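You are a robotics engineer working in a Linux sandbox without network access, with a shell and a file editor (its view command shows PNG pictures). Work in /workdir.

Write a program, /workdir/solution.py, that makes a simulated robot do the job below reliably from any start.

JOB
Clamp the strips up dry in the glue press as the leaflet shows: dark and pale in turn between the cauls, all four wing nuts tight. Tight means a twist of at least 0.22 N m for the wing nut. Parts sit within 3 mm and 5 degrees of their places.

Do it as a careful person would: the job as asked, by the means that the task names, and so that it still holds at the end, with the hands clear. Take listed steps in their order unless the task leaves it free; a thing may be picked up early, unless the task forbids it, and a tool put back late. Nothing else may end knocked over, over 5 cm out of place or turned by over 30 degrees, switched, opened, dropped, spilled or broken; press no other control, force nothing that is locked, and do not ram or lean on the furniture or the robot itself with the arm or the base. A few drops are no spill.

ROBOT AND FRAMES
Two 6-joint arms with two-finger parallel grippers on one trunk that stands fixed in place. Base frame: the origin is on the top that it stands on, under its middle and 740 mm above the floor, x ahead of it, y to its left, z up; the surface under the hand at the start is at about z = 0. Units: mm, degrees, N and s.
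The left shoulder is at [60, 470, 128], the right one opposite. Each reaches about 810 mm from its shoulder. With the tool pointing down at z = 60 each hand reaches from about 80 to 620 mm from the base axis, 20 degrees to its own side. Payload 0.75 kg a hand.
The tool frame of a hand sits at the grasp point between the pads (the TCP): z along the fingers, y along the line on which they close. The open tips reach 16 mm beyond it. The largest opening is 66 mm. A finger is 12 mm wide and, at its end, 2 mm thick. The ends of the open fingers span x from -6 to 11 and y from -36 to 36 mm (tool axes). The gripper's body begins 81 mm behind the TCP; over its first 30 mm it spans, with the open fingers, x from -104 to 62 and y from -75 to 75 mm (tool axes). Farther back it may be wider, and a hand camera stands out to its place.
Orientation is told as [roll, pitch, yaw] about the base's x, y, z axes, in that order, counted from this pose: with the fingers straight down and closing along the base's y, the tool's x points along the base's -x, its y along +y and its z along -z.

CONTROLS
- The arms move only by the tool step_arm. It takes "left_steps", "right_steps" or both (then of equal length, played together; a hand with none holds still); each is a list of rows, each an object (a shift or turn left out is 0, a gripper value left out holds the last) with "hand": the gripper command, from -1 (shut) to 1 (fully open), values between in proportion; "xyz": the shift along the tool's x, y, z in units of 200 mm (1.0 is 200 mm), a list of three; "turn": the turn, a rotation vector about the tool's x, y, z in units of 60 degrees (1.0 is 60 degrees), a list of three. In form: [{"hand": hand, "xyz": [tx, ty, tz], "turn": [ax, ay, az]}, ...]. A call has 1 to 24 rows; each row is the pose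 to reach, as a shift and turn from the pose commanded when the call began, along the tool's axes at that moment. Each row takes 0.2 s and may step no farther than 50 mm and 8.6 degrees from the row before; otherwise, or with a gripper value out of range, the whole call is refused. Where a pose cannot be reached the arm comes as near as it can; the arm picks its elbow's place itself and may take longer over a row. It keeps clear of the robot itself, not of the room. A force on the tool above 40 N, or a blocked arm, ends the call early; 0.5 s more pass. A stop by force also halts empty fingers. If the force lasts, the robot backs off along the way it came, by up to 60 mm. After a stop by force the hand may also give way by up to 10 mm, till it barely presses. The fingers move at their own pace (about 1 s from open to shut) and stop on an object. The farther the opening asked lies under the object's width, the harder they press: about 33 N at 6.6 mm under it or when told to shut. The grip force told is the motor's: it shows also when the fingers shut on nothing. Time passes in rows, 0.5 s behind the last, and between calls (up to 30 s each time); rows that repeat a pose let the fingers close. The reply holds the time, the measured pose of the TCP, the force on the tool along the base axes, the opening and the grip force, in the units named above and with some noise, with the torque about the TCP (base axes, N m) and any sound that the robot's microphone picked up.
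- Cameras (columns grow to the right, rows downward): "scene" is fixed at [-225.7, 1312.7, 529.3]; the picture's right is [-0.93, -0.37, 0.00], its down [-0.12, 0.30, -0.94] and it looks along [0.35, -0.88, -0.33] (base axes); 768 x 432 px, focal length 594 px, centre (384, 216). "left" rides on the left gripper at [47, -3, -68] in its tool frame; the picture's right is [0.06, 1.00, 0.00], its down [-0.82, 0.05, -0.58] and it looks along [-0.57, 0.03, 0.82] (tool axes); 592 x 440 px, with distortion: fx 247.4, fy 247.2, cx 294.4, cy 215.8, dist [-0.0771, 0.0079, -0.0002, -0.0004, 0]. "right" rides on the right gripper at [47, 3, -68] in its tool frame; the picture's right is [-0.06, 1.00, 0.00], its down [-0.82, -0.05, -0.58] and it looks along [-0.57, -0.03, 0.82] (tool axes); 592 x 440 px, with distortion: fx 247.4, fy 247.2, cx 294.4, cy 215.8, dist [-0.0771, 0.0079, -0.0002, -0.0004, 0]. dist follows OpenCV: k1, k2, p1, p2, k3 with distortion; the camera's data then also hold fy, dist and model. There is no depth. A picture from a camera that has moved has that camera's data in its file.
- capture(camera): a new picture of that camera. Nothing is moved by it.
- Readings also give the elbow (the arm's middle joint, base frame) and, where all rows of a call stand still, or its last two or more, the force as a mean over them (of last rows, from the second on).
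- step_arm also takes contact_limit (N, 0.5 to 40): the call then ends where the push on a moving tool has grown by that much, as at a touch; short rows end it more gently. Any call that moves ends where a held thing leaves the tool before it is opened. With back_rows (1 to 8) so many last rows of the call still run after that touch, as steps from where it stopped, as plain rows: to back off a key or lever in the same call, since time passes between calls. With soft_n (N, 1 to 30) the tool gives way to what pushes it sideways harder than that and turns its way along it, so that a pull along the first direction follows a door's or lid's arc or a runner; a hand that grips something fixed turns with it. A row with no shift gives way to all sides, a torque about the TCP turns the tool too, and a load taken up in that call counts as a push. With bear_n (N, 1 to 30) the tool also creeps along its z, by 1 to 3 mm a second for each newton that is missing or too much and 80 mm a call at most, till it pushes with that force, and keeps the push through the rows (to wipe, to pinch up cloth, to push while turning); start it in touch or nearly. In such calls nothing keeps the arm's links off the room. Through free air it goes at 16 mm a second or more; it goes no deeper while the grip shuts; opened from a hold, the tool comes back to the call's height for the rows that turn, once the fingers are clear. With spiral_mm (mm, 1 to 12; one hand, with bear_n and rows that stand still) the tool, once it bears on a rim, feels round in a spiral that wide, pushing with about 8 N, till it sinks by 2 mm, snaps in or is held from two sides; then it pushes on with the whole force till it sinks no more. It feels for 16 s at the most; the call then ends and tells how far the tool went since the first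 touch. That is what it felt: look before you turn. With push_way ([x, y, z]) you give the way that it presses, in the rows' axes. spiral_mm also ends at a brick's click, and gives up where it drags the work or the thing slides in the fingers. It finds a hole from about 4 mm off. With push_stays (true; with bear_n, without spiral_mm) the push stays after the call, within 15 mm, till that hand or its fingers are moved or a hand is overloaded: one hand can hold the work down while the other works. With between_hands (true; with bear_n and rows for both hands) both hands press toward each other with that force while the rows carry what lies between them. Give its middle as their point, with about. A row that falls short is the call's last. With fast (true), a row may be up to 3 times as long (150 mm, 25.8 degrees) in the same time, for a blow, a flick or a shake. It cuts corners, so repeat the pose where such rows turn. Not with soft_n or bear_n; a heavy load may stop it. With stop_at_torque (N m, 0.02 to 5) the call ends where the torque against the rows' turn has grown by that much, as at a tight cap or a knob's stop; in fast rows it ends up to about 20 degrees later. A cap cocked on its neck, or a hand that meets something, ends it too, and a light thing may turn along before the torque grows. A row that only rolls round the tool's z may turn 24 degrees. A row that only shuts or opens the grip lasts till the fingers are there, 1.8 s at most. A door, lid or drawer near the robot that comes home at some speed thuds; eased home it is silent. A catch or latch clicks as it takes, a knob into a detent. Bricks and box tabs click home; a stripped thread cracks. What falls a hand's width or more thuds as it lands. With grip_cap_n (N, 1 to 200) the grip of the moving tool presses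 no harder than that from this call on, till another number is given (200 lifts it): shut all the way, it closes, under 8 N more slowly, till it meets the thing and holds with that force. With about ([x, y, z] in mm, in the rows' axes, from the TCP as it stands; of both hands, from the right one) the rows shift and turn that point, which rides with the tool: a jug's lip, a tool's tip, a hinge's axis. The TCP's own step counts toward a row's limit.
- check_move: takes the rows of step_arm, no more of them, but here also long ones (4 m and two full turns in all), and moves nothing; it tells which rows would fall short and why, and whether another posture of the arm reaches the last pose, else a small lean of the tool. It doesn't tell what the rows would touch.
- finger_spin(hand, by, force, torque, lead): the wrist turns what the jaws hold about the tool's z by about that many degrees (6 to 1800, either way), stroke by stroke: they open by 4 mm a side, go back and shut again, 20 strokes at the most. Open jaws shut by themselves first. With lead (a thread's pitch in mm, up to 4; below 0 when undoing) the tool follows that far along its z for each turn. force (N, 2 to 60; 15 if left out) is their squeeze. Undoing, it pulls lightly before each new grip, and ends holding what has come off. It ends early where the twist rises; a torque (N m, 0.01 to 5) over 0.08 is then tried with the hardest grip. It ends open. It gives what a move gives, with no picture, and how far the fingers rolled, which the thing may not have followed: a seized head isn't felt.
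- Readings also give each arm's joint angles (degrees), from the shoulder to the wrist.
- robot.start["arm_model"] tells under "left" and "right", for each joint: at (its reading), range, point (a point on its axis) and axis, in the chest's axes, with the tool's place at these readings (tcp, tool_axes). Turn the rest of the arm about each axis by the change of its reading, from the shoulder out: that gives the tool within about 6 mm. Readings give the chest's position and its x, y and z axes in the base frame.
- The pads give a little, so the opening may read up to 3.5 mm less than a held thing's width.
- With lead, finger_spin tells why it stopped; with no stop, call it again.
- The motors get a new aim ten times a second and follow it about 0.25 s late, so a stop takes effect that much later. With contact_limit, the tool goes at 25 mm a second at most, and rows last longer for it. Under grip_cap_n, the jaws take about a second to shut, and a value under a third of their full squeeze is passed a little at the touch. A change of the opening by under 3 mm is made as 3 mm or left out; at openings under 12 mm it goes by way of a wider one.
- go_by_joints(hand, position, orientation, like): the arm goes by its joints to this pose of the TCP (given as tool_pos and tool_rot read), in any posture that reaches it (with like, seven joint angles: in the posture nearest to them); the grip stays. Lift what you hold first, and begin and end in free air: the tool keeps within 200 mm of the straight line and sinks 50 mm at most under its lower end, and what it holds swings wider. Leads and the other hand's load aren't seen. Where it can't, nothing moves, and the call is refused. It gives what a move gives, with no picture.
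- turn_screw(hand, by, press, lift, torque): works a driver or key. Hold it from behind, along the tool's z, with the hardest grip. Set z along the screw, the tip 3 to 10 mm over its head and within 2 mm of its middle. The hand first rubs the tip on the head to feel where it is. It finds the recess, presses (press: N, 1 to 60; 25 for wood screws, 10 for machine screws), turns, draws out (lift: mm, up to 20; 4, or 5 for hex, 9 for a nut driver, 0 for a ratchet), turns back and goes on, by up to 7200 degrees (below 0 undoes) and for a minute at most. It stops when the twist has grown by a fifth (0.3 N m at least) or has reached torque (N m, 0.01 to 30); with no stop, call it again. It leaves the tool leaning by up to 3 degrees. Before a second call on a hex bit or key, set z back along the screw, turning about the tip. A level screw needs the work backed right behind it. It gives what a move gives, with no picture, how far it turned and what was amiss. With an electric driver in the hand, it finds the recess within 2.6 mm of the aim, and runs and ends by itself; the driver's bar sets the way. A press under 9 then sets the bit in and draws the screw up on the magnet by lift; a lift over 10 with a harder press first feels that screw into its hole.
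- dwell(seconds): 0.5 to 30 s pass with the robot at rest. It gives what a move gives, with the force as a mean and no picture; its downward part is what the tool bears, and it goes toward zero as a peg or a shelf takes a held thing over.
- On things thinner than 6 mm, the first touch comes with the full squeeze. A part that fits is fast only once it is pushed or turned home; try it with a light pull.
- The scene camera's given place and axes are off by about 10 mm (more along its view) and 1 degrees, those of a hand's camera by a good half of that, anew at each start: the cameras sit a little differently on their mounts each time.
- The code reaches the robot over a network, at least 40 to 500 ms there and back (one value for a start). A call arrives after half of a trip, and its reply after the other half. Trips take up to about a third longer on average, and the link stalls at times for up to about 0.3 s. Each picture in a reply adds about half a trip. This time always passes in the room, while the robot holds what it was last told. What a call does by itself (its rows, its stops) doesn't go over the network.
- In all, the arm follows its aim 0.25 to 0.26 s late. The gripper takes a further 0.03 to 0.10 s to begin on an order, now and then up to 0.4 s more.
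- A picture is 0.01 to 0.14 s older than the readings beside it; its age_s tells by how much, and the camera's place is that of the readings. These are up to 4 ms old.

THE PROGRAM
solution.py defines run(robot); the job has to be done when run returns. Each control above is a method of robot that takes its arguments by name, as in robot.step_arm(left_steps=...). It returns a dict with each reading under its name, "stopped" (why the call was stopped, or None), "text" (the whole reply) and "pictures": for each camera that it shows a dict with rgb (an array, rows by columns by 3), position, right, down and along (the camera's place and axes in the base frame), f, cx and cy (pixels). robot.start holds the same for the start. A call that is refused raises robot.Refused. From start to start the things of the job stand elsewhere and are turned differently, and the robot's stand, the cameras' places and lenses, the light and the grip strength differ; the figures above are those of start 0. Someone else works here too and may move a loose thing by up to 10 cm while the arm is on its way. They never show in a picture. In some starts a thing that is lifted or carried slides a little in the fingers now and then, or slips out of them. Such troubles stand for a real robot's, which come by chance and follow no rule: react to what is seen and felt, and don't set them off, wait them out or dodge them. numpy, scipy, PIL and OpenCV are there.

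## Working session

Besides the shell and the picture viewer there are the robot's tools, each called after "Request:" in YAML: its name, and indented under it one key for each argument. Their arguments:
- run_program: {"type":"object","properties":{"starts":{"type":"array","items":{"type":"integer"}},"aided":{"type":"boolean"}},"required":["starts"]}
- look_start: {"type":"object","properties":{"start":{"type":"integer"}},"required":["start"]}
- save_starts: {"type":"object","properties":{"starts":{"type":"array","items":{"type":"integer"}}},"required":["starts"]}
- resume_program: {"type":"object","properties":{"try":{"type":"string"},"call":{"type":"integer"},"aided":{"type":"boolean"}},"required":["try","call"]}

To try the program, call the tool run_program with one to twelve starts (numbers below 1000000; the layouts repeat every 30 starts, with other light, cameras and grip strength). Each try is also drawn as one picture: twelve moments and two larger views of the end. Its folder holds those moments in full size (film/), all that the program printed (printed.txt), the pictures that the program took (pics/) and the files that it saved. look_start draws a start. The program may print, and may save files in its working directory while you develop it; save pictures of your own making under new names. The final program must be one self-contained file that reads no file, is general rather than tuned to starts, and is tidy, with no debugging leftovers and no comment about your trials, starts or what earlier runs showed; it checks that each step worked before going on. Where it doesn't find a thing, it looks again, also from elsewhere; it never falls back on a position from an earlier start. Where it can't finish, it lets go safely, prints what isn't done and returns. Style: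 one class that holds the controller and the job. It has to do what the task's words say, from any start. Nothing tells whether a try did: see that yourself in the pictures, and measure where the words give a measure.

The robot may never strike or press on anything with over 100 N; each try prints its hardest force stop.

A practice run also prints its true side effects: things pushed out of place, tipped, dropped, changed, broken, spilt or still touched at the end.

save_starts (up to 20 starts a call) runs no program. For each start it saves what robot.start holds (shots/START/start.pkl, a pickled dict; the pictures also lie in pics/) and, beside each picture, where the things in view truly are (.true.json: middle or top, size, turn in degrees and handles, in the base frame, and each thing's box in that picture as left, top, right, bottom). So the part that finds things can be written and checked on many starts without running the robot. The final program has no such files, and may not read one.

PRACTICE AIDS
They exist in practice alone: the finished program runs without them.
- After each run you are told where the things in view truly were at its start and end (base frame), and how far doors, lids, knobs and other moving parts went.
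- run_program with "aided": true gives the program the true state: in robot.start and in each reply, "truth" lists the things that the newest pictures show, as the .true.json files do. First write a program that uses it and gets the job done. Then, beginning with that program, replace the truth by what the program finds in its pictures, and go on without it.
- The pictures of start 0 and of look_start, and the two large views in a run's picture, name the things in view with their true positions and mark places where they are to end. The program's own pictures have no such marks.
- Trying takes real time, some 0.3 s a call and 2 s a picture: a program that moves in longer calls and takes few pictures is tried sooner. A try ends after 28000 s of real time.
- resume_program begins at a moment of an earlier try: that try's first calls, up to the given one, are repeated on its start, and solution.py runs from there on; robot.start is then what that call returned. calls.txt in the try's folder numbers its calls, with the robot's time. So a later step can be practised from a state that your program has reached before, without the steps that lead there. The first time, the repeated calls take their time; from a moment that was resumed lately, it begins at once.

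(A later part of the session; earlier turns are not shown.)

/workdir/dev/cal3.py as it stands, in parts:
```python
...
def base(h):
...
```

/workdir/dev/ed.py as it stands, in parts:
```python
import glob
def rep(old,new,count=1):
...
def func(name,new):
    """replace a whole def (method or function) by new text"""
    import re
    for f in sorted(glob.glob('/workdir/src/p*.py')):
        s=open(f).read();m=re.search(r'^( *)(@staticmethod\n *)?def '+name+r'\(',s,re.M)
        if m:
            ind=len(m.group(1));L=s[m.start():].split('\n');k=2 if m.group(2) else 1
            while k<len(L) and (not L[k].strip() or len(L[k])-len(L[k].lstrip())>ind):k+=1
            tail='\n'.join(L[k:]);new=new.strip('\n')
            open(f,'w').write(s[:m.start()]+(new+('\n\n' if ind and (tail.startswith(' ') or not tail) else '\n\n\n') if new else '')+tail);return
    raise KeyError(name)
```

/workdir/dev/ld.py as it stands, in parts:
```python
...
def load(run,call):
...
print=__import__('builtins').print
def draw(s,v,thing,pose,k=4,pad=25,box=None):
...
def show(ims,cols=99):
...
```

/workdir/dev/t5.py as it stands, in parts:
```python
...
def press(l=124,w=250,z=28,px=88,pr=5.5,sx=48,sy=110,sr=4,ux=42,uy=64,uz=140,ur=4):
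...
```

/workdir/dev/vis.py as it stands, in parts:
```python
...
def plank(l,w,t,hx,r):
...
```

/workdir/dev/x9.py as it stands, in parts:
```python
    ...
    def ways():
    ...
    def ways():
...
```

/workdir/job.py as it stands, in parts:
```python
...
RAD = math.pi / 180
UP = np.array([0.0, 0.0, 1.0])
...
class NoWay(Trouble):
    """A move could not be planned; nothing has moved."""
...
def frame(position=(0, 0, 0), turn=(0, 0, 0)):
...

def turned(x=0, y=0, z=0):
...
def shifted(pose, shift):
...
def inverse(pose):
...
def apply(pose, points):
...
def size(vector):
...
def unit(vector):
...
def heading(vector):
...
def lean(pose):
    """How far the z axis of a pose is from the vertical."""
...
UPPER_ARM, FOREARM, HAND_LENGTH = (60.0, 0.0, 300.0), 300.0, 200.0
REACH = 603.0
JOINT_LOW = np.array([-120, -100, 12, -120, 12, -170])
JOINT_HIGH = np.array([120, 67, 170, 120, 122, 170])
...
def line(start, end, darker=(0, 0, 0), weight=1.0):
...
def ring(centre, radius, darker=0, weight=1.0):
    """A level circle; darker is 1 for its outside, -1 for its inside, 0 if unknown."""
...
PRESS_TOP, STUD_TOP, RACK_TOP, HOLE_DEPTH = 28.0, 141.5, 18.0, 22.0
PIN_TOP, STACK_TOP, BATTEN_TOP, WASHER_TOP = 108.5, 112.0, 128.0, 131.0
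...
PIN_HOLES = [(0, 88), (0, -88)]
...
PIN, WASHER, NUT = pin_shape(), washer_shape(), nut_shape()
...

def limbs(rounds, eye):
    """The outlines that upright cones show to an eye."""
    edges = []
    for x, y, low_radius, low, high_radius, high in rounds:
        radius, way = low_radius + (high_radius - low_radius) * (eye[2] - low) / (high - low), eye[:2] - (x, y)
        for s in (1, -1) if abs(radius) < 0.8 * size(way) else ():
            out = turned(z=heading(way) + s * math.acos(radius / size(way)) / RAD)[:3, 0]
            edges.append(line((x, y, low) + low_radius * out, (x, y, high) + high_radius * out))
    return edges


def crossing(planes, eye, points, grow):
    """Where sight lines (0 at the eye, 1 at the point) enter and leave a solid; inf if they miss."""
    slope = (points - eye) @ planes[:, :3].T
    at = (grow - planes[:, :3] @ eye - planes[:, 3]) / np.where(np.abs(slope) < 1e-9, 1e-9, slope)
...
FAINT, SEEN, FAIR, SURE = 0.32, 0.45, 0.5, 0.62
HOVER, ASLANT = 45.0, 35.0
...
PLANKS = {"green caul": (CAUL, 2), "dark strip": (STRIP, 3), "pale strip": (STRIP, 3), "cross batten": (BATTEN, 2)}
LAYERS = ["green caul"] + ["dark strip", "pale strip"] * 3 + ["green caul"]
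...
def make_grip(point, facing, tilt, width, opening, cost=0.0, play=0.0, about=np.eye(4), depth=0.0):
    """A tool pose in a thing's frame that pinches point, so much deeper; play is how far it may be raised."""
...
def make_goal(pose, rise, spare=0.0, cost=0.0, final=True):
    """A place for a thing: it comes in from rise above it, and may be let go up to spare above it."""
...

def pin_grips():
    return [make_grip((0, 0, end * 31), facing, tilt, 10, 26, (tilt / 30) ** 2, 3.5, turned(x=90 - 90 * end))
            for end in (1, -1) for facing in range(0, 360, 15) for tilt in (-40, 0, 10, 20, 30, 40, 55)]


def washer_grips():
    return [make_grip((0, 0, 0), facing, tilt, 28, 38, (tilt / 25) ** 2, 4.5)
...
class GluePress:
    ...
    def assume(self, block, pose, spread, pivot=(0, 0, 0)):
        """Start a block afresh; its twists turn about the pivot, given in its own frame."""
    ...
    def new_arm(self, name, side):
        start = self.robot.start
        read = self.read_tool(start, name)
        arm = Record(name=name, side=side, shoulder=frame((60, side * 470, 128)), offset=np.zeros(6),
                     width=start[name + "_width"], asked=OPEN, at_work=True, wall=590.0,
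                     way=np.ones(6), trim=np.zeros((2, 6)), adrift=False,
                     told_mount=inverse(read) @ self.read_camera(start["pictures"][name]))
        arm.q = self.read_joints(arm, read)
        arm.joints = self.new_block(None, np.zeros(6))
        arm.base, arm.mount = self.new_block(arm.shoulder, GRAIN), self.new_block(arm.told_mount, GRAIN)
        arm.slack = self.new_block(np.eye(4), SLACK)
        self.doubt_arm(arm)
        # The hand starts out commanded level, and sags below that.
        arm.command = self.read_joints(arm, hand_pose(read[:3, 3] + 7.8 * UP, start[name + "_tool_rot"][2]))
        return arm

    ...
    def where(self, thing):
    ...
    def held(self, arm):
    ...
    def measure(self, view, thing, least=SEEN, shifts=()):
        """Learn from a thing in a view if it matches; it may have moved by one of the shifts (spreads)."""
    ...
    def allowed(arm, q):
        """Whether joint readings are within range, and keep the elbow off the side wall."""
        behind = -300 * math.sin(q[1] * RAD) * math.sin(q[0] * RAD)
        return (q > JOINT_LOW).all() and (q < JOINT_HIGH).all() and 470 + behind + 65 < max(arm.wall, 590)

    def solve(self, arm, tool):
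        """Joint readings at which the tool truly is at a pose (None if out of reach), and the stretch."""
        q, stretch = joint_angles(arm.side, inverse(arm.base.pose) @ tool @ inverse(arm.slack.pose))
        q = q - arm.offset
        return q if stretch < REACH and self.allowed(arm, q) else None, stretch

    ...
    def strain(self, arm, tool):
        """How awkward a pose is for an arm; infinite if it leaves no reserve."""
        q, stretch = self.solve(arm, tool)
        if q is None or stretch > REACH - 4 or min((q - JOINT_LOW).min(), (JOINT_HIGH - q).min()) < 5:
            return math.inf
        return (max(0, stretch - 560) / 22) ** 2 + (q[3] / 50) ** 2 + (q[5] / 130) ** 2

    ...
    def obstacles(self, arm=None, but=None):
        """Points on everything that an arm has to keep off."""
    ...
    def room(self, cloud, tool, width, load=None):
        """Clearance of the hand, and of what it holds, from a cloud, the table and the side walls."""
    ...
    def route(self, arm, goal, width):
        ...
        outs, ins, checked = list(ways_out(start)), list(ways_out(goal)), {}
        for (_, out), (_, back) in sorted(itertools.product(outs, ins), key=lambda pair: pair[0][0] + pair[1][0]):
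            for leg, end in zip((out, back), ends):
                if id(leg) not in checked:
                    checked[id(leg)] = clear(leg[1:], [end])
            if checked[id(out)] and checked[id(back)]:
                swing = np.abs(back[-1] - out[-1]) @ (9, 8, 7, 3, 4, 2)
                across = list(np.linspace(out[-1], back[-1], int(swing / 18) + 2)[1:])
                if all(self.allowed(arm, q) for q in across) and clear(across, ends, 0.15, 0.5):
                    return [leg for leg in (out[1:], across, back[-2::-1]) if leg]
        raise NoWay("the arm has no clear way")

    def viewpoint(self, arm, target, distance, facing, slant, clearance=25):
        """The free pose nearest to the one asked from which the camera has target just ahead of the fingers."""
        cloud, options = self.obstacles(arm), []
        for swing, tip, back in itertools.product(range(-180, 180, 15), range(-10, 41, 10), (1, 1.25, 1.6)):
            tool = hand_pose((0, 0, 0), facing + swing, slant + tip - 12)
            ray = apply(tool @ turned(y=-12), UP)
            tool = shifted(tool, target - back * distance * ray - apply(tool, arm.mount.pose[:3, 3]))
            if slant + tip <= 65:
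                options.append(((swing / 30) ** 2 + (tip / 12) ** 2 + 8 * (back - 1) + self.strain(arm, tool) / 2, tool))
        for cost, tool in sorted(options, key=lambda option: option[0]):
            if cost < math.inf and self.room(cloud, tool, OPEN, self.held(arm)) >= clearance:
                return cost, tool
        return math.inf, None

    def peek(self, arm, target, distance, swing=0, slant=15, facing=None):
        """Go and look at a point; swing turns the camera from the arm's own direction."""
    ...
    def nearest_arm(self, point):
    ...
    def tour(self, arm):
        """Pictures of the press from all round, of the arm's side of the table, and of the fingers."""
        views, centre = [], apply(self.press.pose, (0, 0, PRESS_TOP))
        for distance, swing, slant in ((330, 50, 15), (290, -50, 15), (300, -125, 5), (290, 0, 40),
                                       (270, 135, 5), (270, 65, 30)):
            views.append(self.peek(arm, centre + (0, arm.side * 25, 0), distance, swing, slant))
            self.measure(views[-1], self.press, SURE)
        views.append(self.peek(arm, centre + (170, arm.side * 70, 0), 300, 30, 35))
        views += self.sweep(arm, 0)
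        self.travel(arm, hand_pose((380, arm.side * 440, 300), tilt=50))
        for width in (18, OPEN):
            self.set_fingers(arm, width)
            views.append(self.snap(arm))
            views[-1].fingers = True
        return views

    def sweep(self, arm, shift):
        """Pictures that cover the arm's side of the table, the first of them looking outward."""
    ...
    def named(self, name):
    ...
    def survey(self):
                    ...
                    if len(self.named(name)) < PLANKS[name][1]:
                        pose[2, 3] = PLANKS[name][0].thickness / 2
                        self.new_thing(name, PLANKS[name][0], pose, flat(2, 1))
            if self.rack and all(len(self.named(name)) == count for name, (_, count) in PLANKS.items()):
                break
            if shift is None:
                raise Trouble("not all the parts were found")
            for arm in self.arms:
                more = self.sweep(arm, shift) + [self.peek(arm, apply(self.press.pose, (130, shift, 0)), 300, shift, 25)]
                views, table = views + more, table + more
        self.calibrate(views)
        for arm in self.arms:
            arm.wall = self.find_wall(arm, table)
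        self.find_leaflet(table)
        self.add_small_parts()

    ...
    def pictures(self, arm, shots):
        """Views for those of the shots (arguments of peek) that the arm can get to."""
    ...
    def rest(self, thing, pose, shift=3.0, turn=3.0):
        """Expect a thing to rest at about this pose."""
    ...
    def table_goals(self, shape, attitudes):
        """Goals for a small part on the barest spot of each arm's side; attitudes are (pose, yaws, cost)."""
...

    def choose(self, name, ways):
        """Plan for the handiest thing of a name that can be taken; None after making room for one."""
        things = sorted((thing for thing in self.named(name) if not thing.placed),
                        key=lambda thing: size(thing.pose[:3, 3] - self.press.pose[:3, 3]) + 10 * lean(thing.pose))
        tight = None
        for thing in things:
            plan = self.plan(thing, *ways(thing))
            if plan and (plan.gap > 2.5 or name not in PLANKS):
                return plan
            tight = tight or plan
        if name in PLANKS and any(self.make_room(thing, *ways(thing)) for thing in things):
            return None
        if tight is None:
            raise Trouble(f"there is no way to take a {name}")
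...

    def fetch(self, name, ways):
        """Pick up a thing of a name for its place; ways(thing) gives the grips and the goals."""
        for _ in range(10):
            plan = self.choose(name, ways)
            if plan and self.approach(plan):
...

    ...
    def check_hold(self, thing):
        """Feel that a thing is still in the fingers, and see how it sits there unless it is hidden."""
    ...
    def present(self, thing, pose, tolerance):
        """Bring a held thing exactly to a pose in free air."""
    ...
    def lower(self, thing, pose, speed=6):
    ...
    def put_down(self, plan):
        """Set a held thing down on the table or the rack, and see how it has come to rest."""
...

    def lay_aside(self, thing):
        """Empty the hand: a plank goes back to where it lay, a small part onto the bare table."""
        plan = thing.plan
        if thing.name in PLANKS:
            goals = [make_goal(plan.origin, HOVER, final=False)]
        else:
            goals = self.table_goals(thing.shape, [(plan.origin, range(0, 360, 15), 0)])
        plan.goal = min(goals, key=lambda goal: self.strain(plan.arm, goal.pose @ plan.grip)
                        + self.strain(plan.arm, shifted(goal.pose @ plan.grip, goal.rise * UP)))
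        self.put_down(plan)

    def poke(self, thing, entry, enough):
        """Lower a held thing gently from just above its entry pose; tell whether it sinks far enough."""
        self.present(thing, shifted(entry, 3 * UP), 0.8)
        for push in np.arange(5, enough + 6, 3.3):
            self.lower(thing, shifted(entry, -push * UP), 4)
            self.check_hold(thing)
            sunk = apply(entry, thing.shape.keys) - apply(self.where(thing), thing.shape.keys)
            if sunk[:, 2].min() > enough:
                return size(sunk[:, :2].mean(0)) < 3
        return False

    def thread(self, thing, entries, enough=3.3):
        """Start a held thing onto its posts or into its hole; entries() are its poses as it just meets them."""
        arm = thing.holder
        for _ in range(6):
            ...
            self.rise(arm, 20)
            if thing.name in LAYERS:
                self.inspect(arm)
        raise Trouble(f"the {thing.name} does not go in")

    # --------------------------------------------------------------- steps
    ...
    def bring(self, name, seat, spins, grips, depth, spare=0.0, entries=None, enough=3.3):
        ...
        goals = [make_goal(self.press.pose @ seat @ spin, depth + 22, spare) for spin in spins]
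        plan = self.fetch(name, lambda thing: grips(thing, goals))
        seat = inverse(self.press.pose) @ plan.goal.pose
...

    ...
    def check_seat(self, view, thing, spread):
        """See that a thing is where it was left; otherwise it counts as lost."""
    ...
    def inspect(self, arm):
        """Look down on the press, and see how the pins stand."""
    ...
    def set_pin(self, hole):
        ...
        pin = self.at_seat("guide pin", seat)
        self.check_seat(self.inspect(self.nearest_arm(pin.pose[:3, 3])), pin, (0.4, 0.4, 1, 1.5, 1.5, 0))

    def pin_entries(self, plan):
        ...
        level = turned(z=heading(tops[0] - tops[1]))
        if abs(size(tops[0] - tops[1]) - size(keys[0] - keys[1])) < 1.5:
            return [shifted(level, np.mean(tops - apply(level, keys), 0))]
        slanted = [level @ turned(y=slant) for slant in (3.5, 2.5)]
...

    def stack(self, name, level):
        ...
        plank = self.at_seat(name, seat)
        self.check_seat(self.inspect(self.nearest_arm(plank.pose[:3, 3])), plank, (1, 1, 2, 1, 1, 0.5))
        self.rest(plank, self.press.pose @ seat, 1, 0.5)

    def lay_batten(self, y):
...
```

View /workdir/v/m.png

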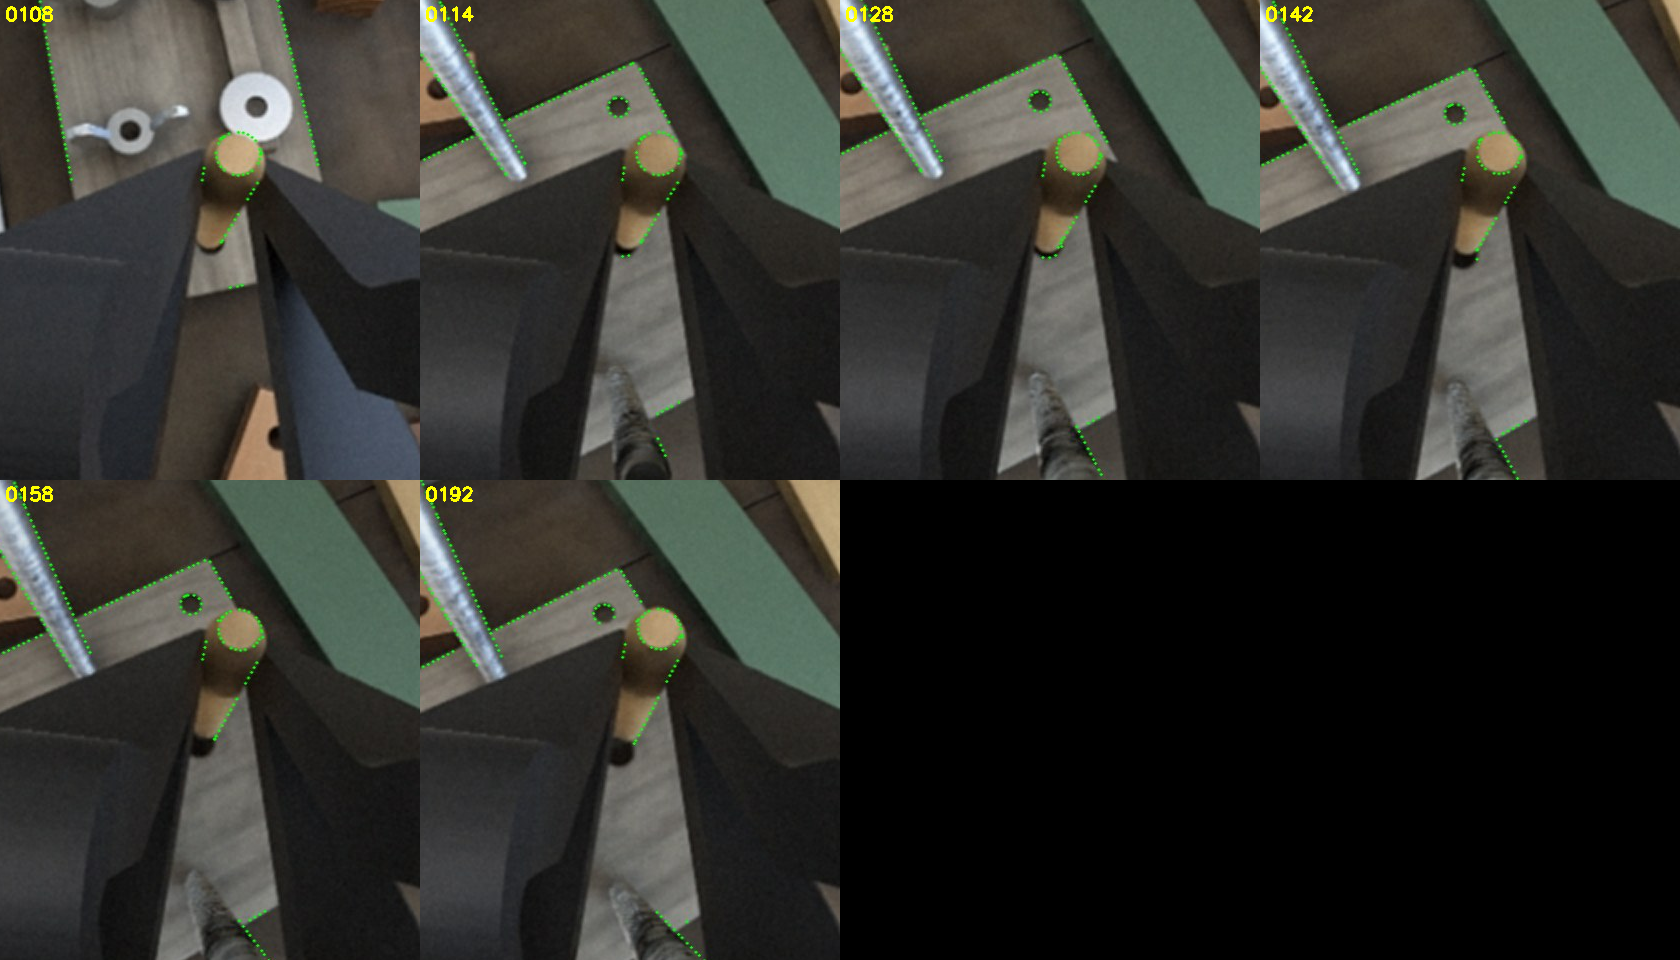

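```bash
cd /workdir/dev; python3 - <<'E'
from ed import *
func('limbs','''def limbs(rounds, eye):
    """The outlines that upright cones show to an eye."""
    edges = []
    for x, y, low_radius, low, high_radius, high in rounds:
        radius, way = low_radius + (high_radius - low_radius) * (eye[2] - low) / (high - low), eye[:2] - (x, y)
        if abs(radius) < 0.8 * size(way):
            for s in (1, -1):
                out = turned(z=heading(way) + s * math.acos(radius / size(way)) / RAD)[:3, 0]
                edges.append(line((x, y, low) + low_radius * out, (x, y, high) + high_radius * out))
        elif low_radius != high_radius:
            radius, z = max((low_radius, low), (high_radius, high))
            edges.append(ring((x, y, z), radius))
    return edges
''')
func('pin_grips','''def pin_grips():
    """Near either end of a pin; at a tilt of about 28 degrees the camera would look straight along it."""
    return [make_grip((0, 0, end * 31), facing, tilt, 10, 26, (tilt / 30) ** 2 + 5 * math.exp(-((tilt - 28) / 13) ** 2),
                      3.5, turned(x=90 - 90 * end))
            for end in (1, -1) for facing in range(0, 360, 15) for tilt in (*range(-40, 41, 10), 55)]
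''')
func('allowed','''    @staticmethod
    def reserve(arm, q):
        """How far joint readings are from their limits, or the elbow from the side wall."""
        swing, shoulder = (q + arm.offset)[:2] * RAD
        elbow = arm.side * arm.base.pose[1, 3] - UPPER_ARM[2] * math.sin(shoulder) * math.sin(swing) + 50
        return min((q - JOINT_LOW).min(), (JOINT_HIGH - q).min(), (max(arm.wall, NEAREST_WALL) - elbow) / 2)
''')
rep("return q if stretch < REACH and self.allowed(arm, q) else None, stretch","return q if stretch < REACH and self.reserve(arm, q) > 0 else None, stretch")
rep("or min((q - JOINT_LOW).min(), (JOINT_HIGH - q).min()) < 5:","or self.reserve(arm, q) < 5:")
rep("all(self.allowed(arm, q) for q in across)","all(self.reserve(arm, q) > 0 for q in across)")
rep("max(arm.wall, NEAREST_WALL)","arm.wall")
rep("at_work=True, wall=590.0,","at_work=True, wall=588.0,")
# viewpoints: the other hand is parked before the move
rep('''        cloud, options = self.obstacles(arm), []
        for swing, tip''','''        cloud, options = self.obstacles(), []
        for swing, tip''')
rep('''            views.append(self.peek(arm, centre + (0, arm.side * 25, 0), distance, swing, slant))
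            self.measure(views[-1], self.press, SURE)
        views.append(self.peek(arm, centre + (170, arm.side * 70, 0), 300, 30, 35))
        views += self.sweep(arm, 0)
''','''            for view in self.pictures(arm, [(centre + (0, arm.side * 25, 0), distance, swing, slant)]):
                self.measure(view, self.press, SURE)
                views.append(view)
        views += self.pictures(arm, [(centre + (170, arm.side * 70, 0), 300, 30, 35)]) + self.sweep(arm, 0)
''')
rep('''                more = self.sweep(arm, shift) + [self.peek(arm, apply(self.press.pose, (130, shift, 0)), 300, shift, 25)]
''','''                more = self.sweep(arm, shift)
                more += self.pictures(arm, [(apply(self.press.pose, (130, shift, 0)), 300, shift, 25)])
''')
func('inspect','''    def inspect(self):
        """Look down on the press, and see how the top plank lies and how the pins stand in it."""
        centre = apply(self.press.pose, (0, 0, 100))
        arm = next((arm for arm in self.arms if self.held(arm)), self.nearest_arm(centre))
        view = self.peek(arm, centre, 170, slant=10, facing=0)
        planks = [thing for thing in self.things if thing.placed and thing.name in LAYERS]
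        top = max(planks, key=lambda plank: plank.pose[2, 3], default=None)
        guided = top and self.measure(view, top) and top.pose[2, 3] > PRESS_TOP + 20
        for pin in self.named("guide pin"):
            if pin.placed:
                foot = min(apply(self.press.pose, [(*hole, PIN_TOP - 91) for hole in PIN_HOLES]),
                           key=lambda foot: size(foot - pin.pose[:3, 3]))
                way, play = pin.pose[:3, 2], 1.5
                if guided:
                    way = min(apply(top.pose, top.shape.keys * (1, 1, 0)) - foot, key=size)
                    play = min(play, 0.5 / size(way) / RAD)
                pose = frame(foot, np.cross(UP, unit(way)) / RAD) @ frame((0, 0, 40))
                self.assume(pin, pose, (0.3, 0.3, 0.15, play, play, 0), (0, 0, -40))
                self.measure(view, pin)
        return view
''')
rep("self.check_seat(self.inspect(self.nearest_arm(pin.pose[:3, 3])), pin, (0.4, 0.4, 1, 1.5, 1.5, 0))","self.check_seat(self.inspect(), pin, (0.4, 0.4, 1, 1.5, 1.5, 0))")
rep('''        self.check_seat(self.inspect(self.nearest_arm(plank.pose[:3, 3])), plank, (1, 1, 2, 1, 1, 0.5))
        self.rest(plank, self.press.pose @ seat, 1, 0.5)
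''','''        self.check_seat(self.inspect(), plank, (1, 1, 2, 1, 1, 0.5))
        self.rest(plank, frame((*plank.pose[:2, 3], seat[2, 3]), (0, 0, heading(plank.pose[:, 0]))), 1, 0.5)
''')
rep('''            if thing.name in LAYERS:
                self.inspect(arm)
''','''            if thing.name in LAYERS:
                with contextlib.suppress(NoWay):
                    self.inspect()
''')
rep('''        if abs(size(tops[0] - tops[1]) - size(keys[0] - keys[1])) < 1.5:
''','''        if abs(size(tops[0] - tops[1]) - size(keys[0] - keys[1])) < 1.5 or PIN_TOP - plan.goal.pose[2, 3] < 20:
''')
func('poke','''    def poke(self, thing, entry, enough):
        """Lower a held thing gently from just above its entry pose; tell whether it sinks far enough."""
        self.present(thing, shifted(entry, 3 * UP), 0.8)
        for push in np.arange(5, enough + 12, 3.3):
            self.lower(thing, shifted(entry, -push * UP), 4)
            self.check_hold(thing)
            sunk = apply(entry, thing.shape.keys) - apply(self.where(thing), thing.shape.keys)
            depth, centred = sunk[:, 2].min(), size(sunk[:, :2].mean(0)) < 3
            if depth > enough:
                return centred
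            if push > 8 and (depth < push / 5 or not centred):
                break
        return False
''')
func('lay_aside','''    def lay_aside(self, thing):
        """Empty the hand: a plank goes back to where it lay, or else onto the bare table like the small parts."""
        plan, cloud = thing.plan, self.obstacles()
        attitude = turned(y=90) if thing.shape is PIN and lean(plan.origin) > 45 else plan.origin
        goals = [make_goal(plan.origin, HOVER, cost=-5, final=False)] * (thing.name in PLANKS)
        goals += self.table_goals(thing.shape, [(attitude, range(0, 360, 15), 0)])
        options = []
        for goal, (grip, cost) in itertools.product(goals, ((inverse(thing.pose), 0), (plan.grip, 20))):
            low, high = goal.pose @ grip, shifted(goal.pose @ grip, goal.rise * UP)
            cost += goal.cost + self.strain(plan.arm, low) + self.strain(plan.arm, high)
            if cost < math.inf:
                gap = min(self.room(cloud, low, plan.opening), self.room(cloud, high, plan.opening, thing))
                options.append((cost + 10 * max(0, 1 - gap), goal, grip))
        if not options:
            raise NoWay(f"there is no place for the {thing.name}")
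        _, plan.goal, plan.grip = min(options, key=lambda option: option[0])
        self.put_down(plan)
''')
rep('''        attitude = turned(y=90) if thing.shape is PIN and lean(plan.origin) > 45 else plan.origin
''','')
rep("[(attitude, range(0, 360, 15), 0)])\n        options","[(plan.origin, range(0, 360, 15), 0)])\n        options")
# handiest thing: nearest to its seat
rep("def choose(self, name, ways):","def choose(self, name, point, ways):")
rep('"""Plan for the handiest thing of a name that can be taken; None after making room for one."""','"""Plan for the thing of a name that is nearest to a point and can be taken; None after making room for one."""')
rep("size(thing.pose[:3, 3] - self.press.pose[:3, 3]) + 10 * lean(thing.pose))","size(thing.pose[:3, 3] - point) + 10 * lean(thing.pose))")
rep("def fetch(self, name, ways):","def fetch(self, name, point, ways):")
rep("for its place; ways(thing)","for its place at a point; ways(thing)")
rep("plan = self.choose(name, ways)","plan = self.choose(name, point, ways)")
rep("plan = self.fetch(name, lambda thing: grips(thing, goals))","plan = self.fetch(name, goals[0].pose[:3, 3], lambda thing: grips(thing, goals))")
E
python3 - <<'E'
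from ld import *
s,v=load('039_start5',108); pin=s.held(s.arms[0]); ims=[]
for n in (108,112,114,124,126,128,142,158):
    s2,v2=load('039_start5',n); p2=s2.held(s2.arms[0])
    for f in (s2.press,s2.rack): s2.measure(v2,f)
    s2.assume(p2,pin.pose,(0.8,1,0.8,1.5,1.5,1.5),pin.pivot); f=s2.measure(v2,p2,0.3)
    print(n,'%.2f n%d'%(f.match,f.count),f.twist,'tip',apply(inverse(s2.press.pose)@s2.where(p2),p2.shape.keys[0]))
    ims.append(draw(s2,v2,p2,s2.where(p2),4,box=(270,140,330,235)))
show(ims)
E
```

```text
108 0.75 n45 [-0.36  0.34 -0.63 -0.22  0.83  0.01] tip [206.69 139.97  37.6 ]
112 0.75 n44 [-0.44 -0.17 -0.26 -0.65  0.04 -0.  ] tip [  0.51 -89.09  48.89]
114 0.71 n44 [-0.51 -0.27  0.15 -0.66 -0.06 -0.  ] tip [  0.56 -89.84  35.3 ]
124 0.76 n45 [-0.33 -0.17 -0.9  -0.66  0.07 -0.  ] tip [  1.46 -89.53  24.36]
126 0.74 n47 [-0.35 -0.22 -1.3  -0.28  0.51 -0.  ] tip [  1.37 -89.36  23.5 ]
128 0.76 n44 [-0.36 -0.25 -1.3  -0.02  0.8  -0.01] tip [  1.25 -89.32  23.34]
142 0.74 n46 [-0.49 -0.28 -0.76  0.6   0.95 -0.  ] tip [  3.5  -91.21  26.5 ]
158 0.73 n45 [-0.5  -0.35 -1.01  0.88  1.91 -0.05] tip [  4.37 -93.45  26.41]
```

View /workdir/v/m.png

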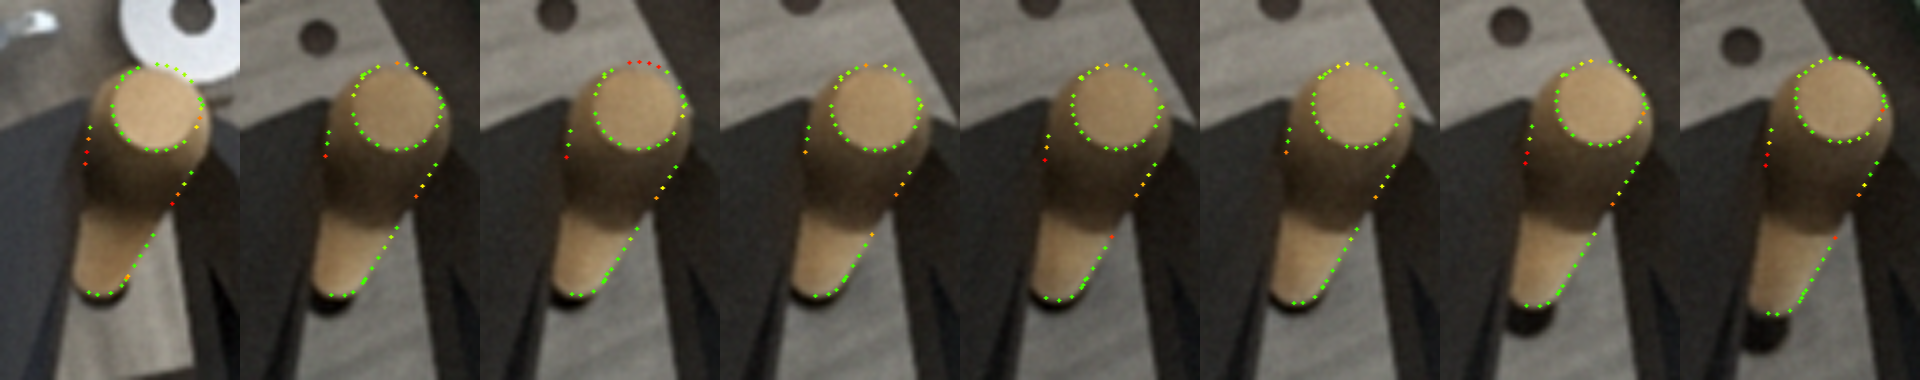

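```bash
cd /workdir; wc -l src/*; ls runs | tail -8
```

```text
  192 src/p1_geometry.py
  227 src/p2_shapes.py
  234 src/p3_state.py
  187 src/p4_vision.py
  127 src/p5_motion.py
  143 src/p6_plan.py
  235 src/p7_find.py
  226 src/p8_handle.py
  287 src/p9_job.py
 1858 total
035_start6
036_start6
037_start6
038_start6
039_start1
039_start3
039_start4
039_start5
```

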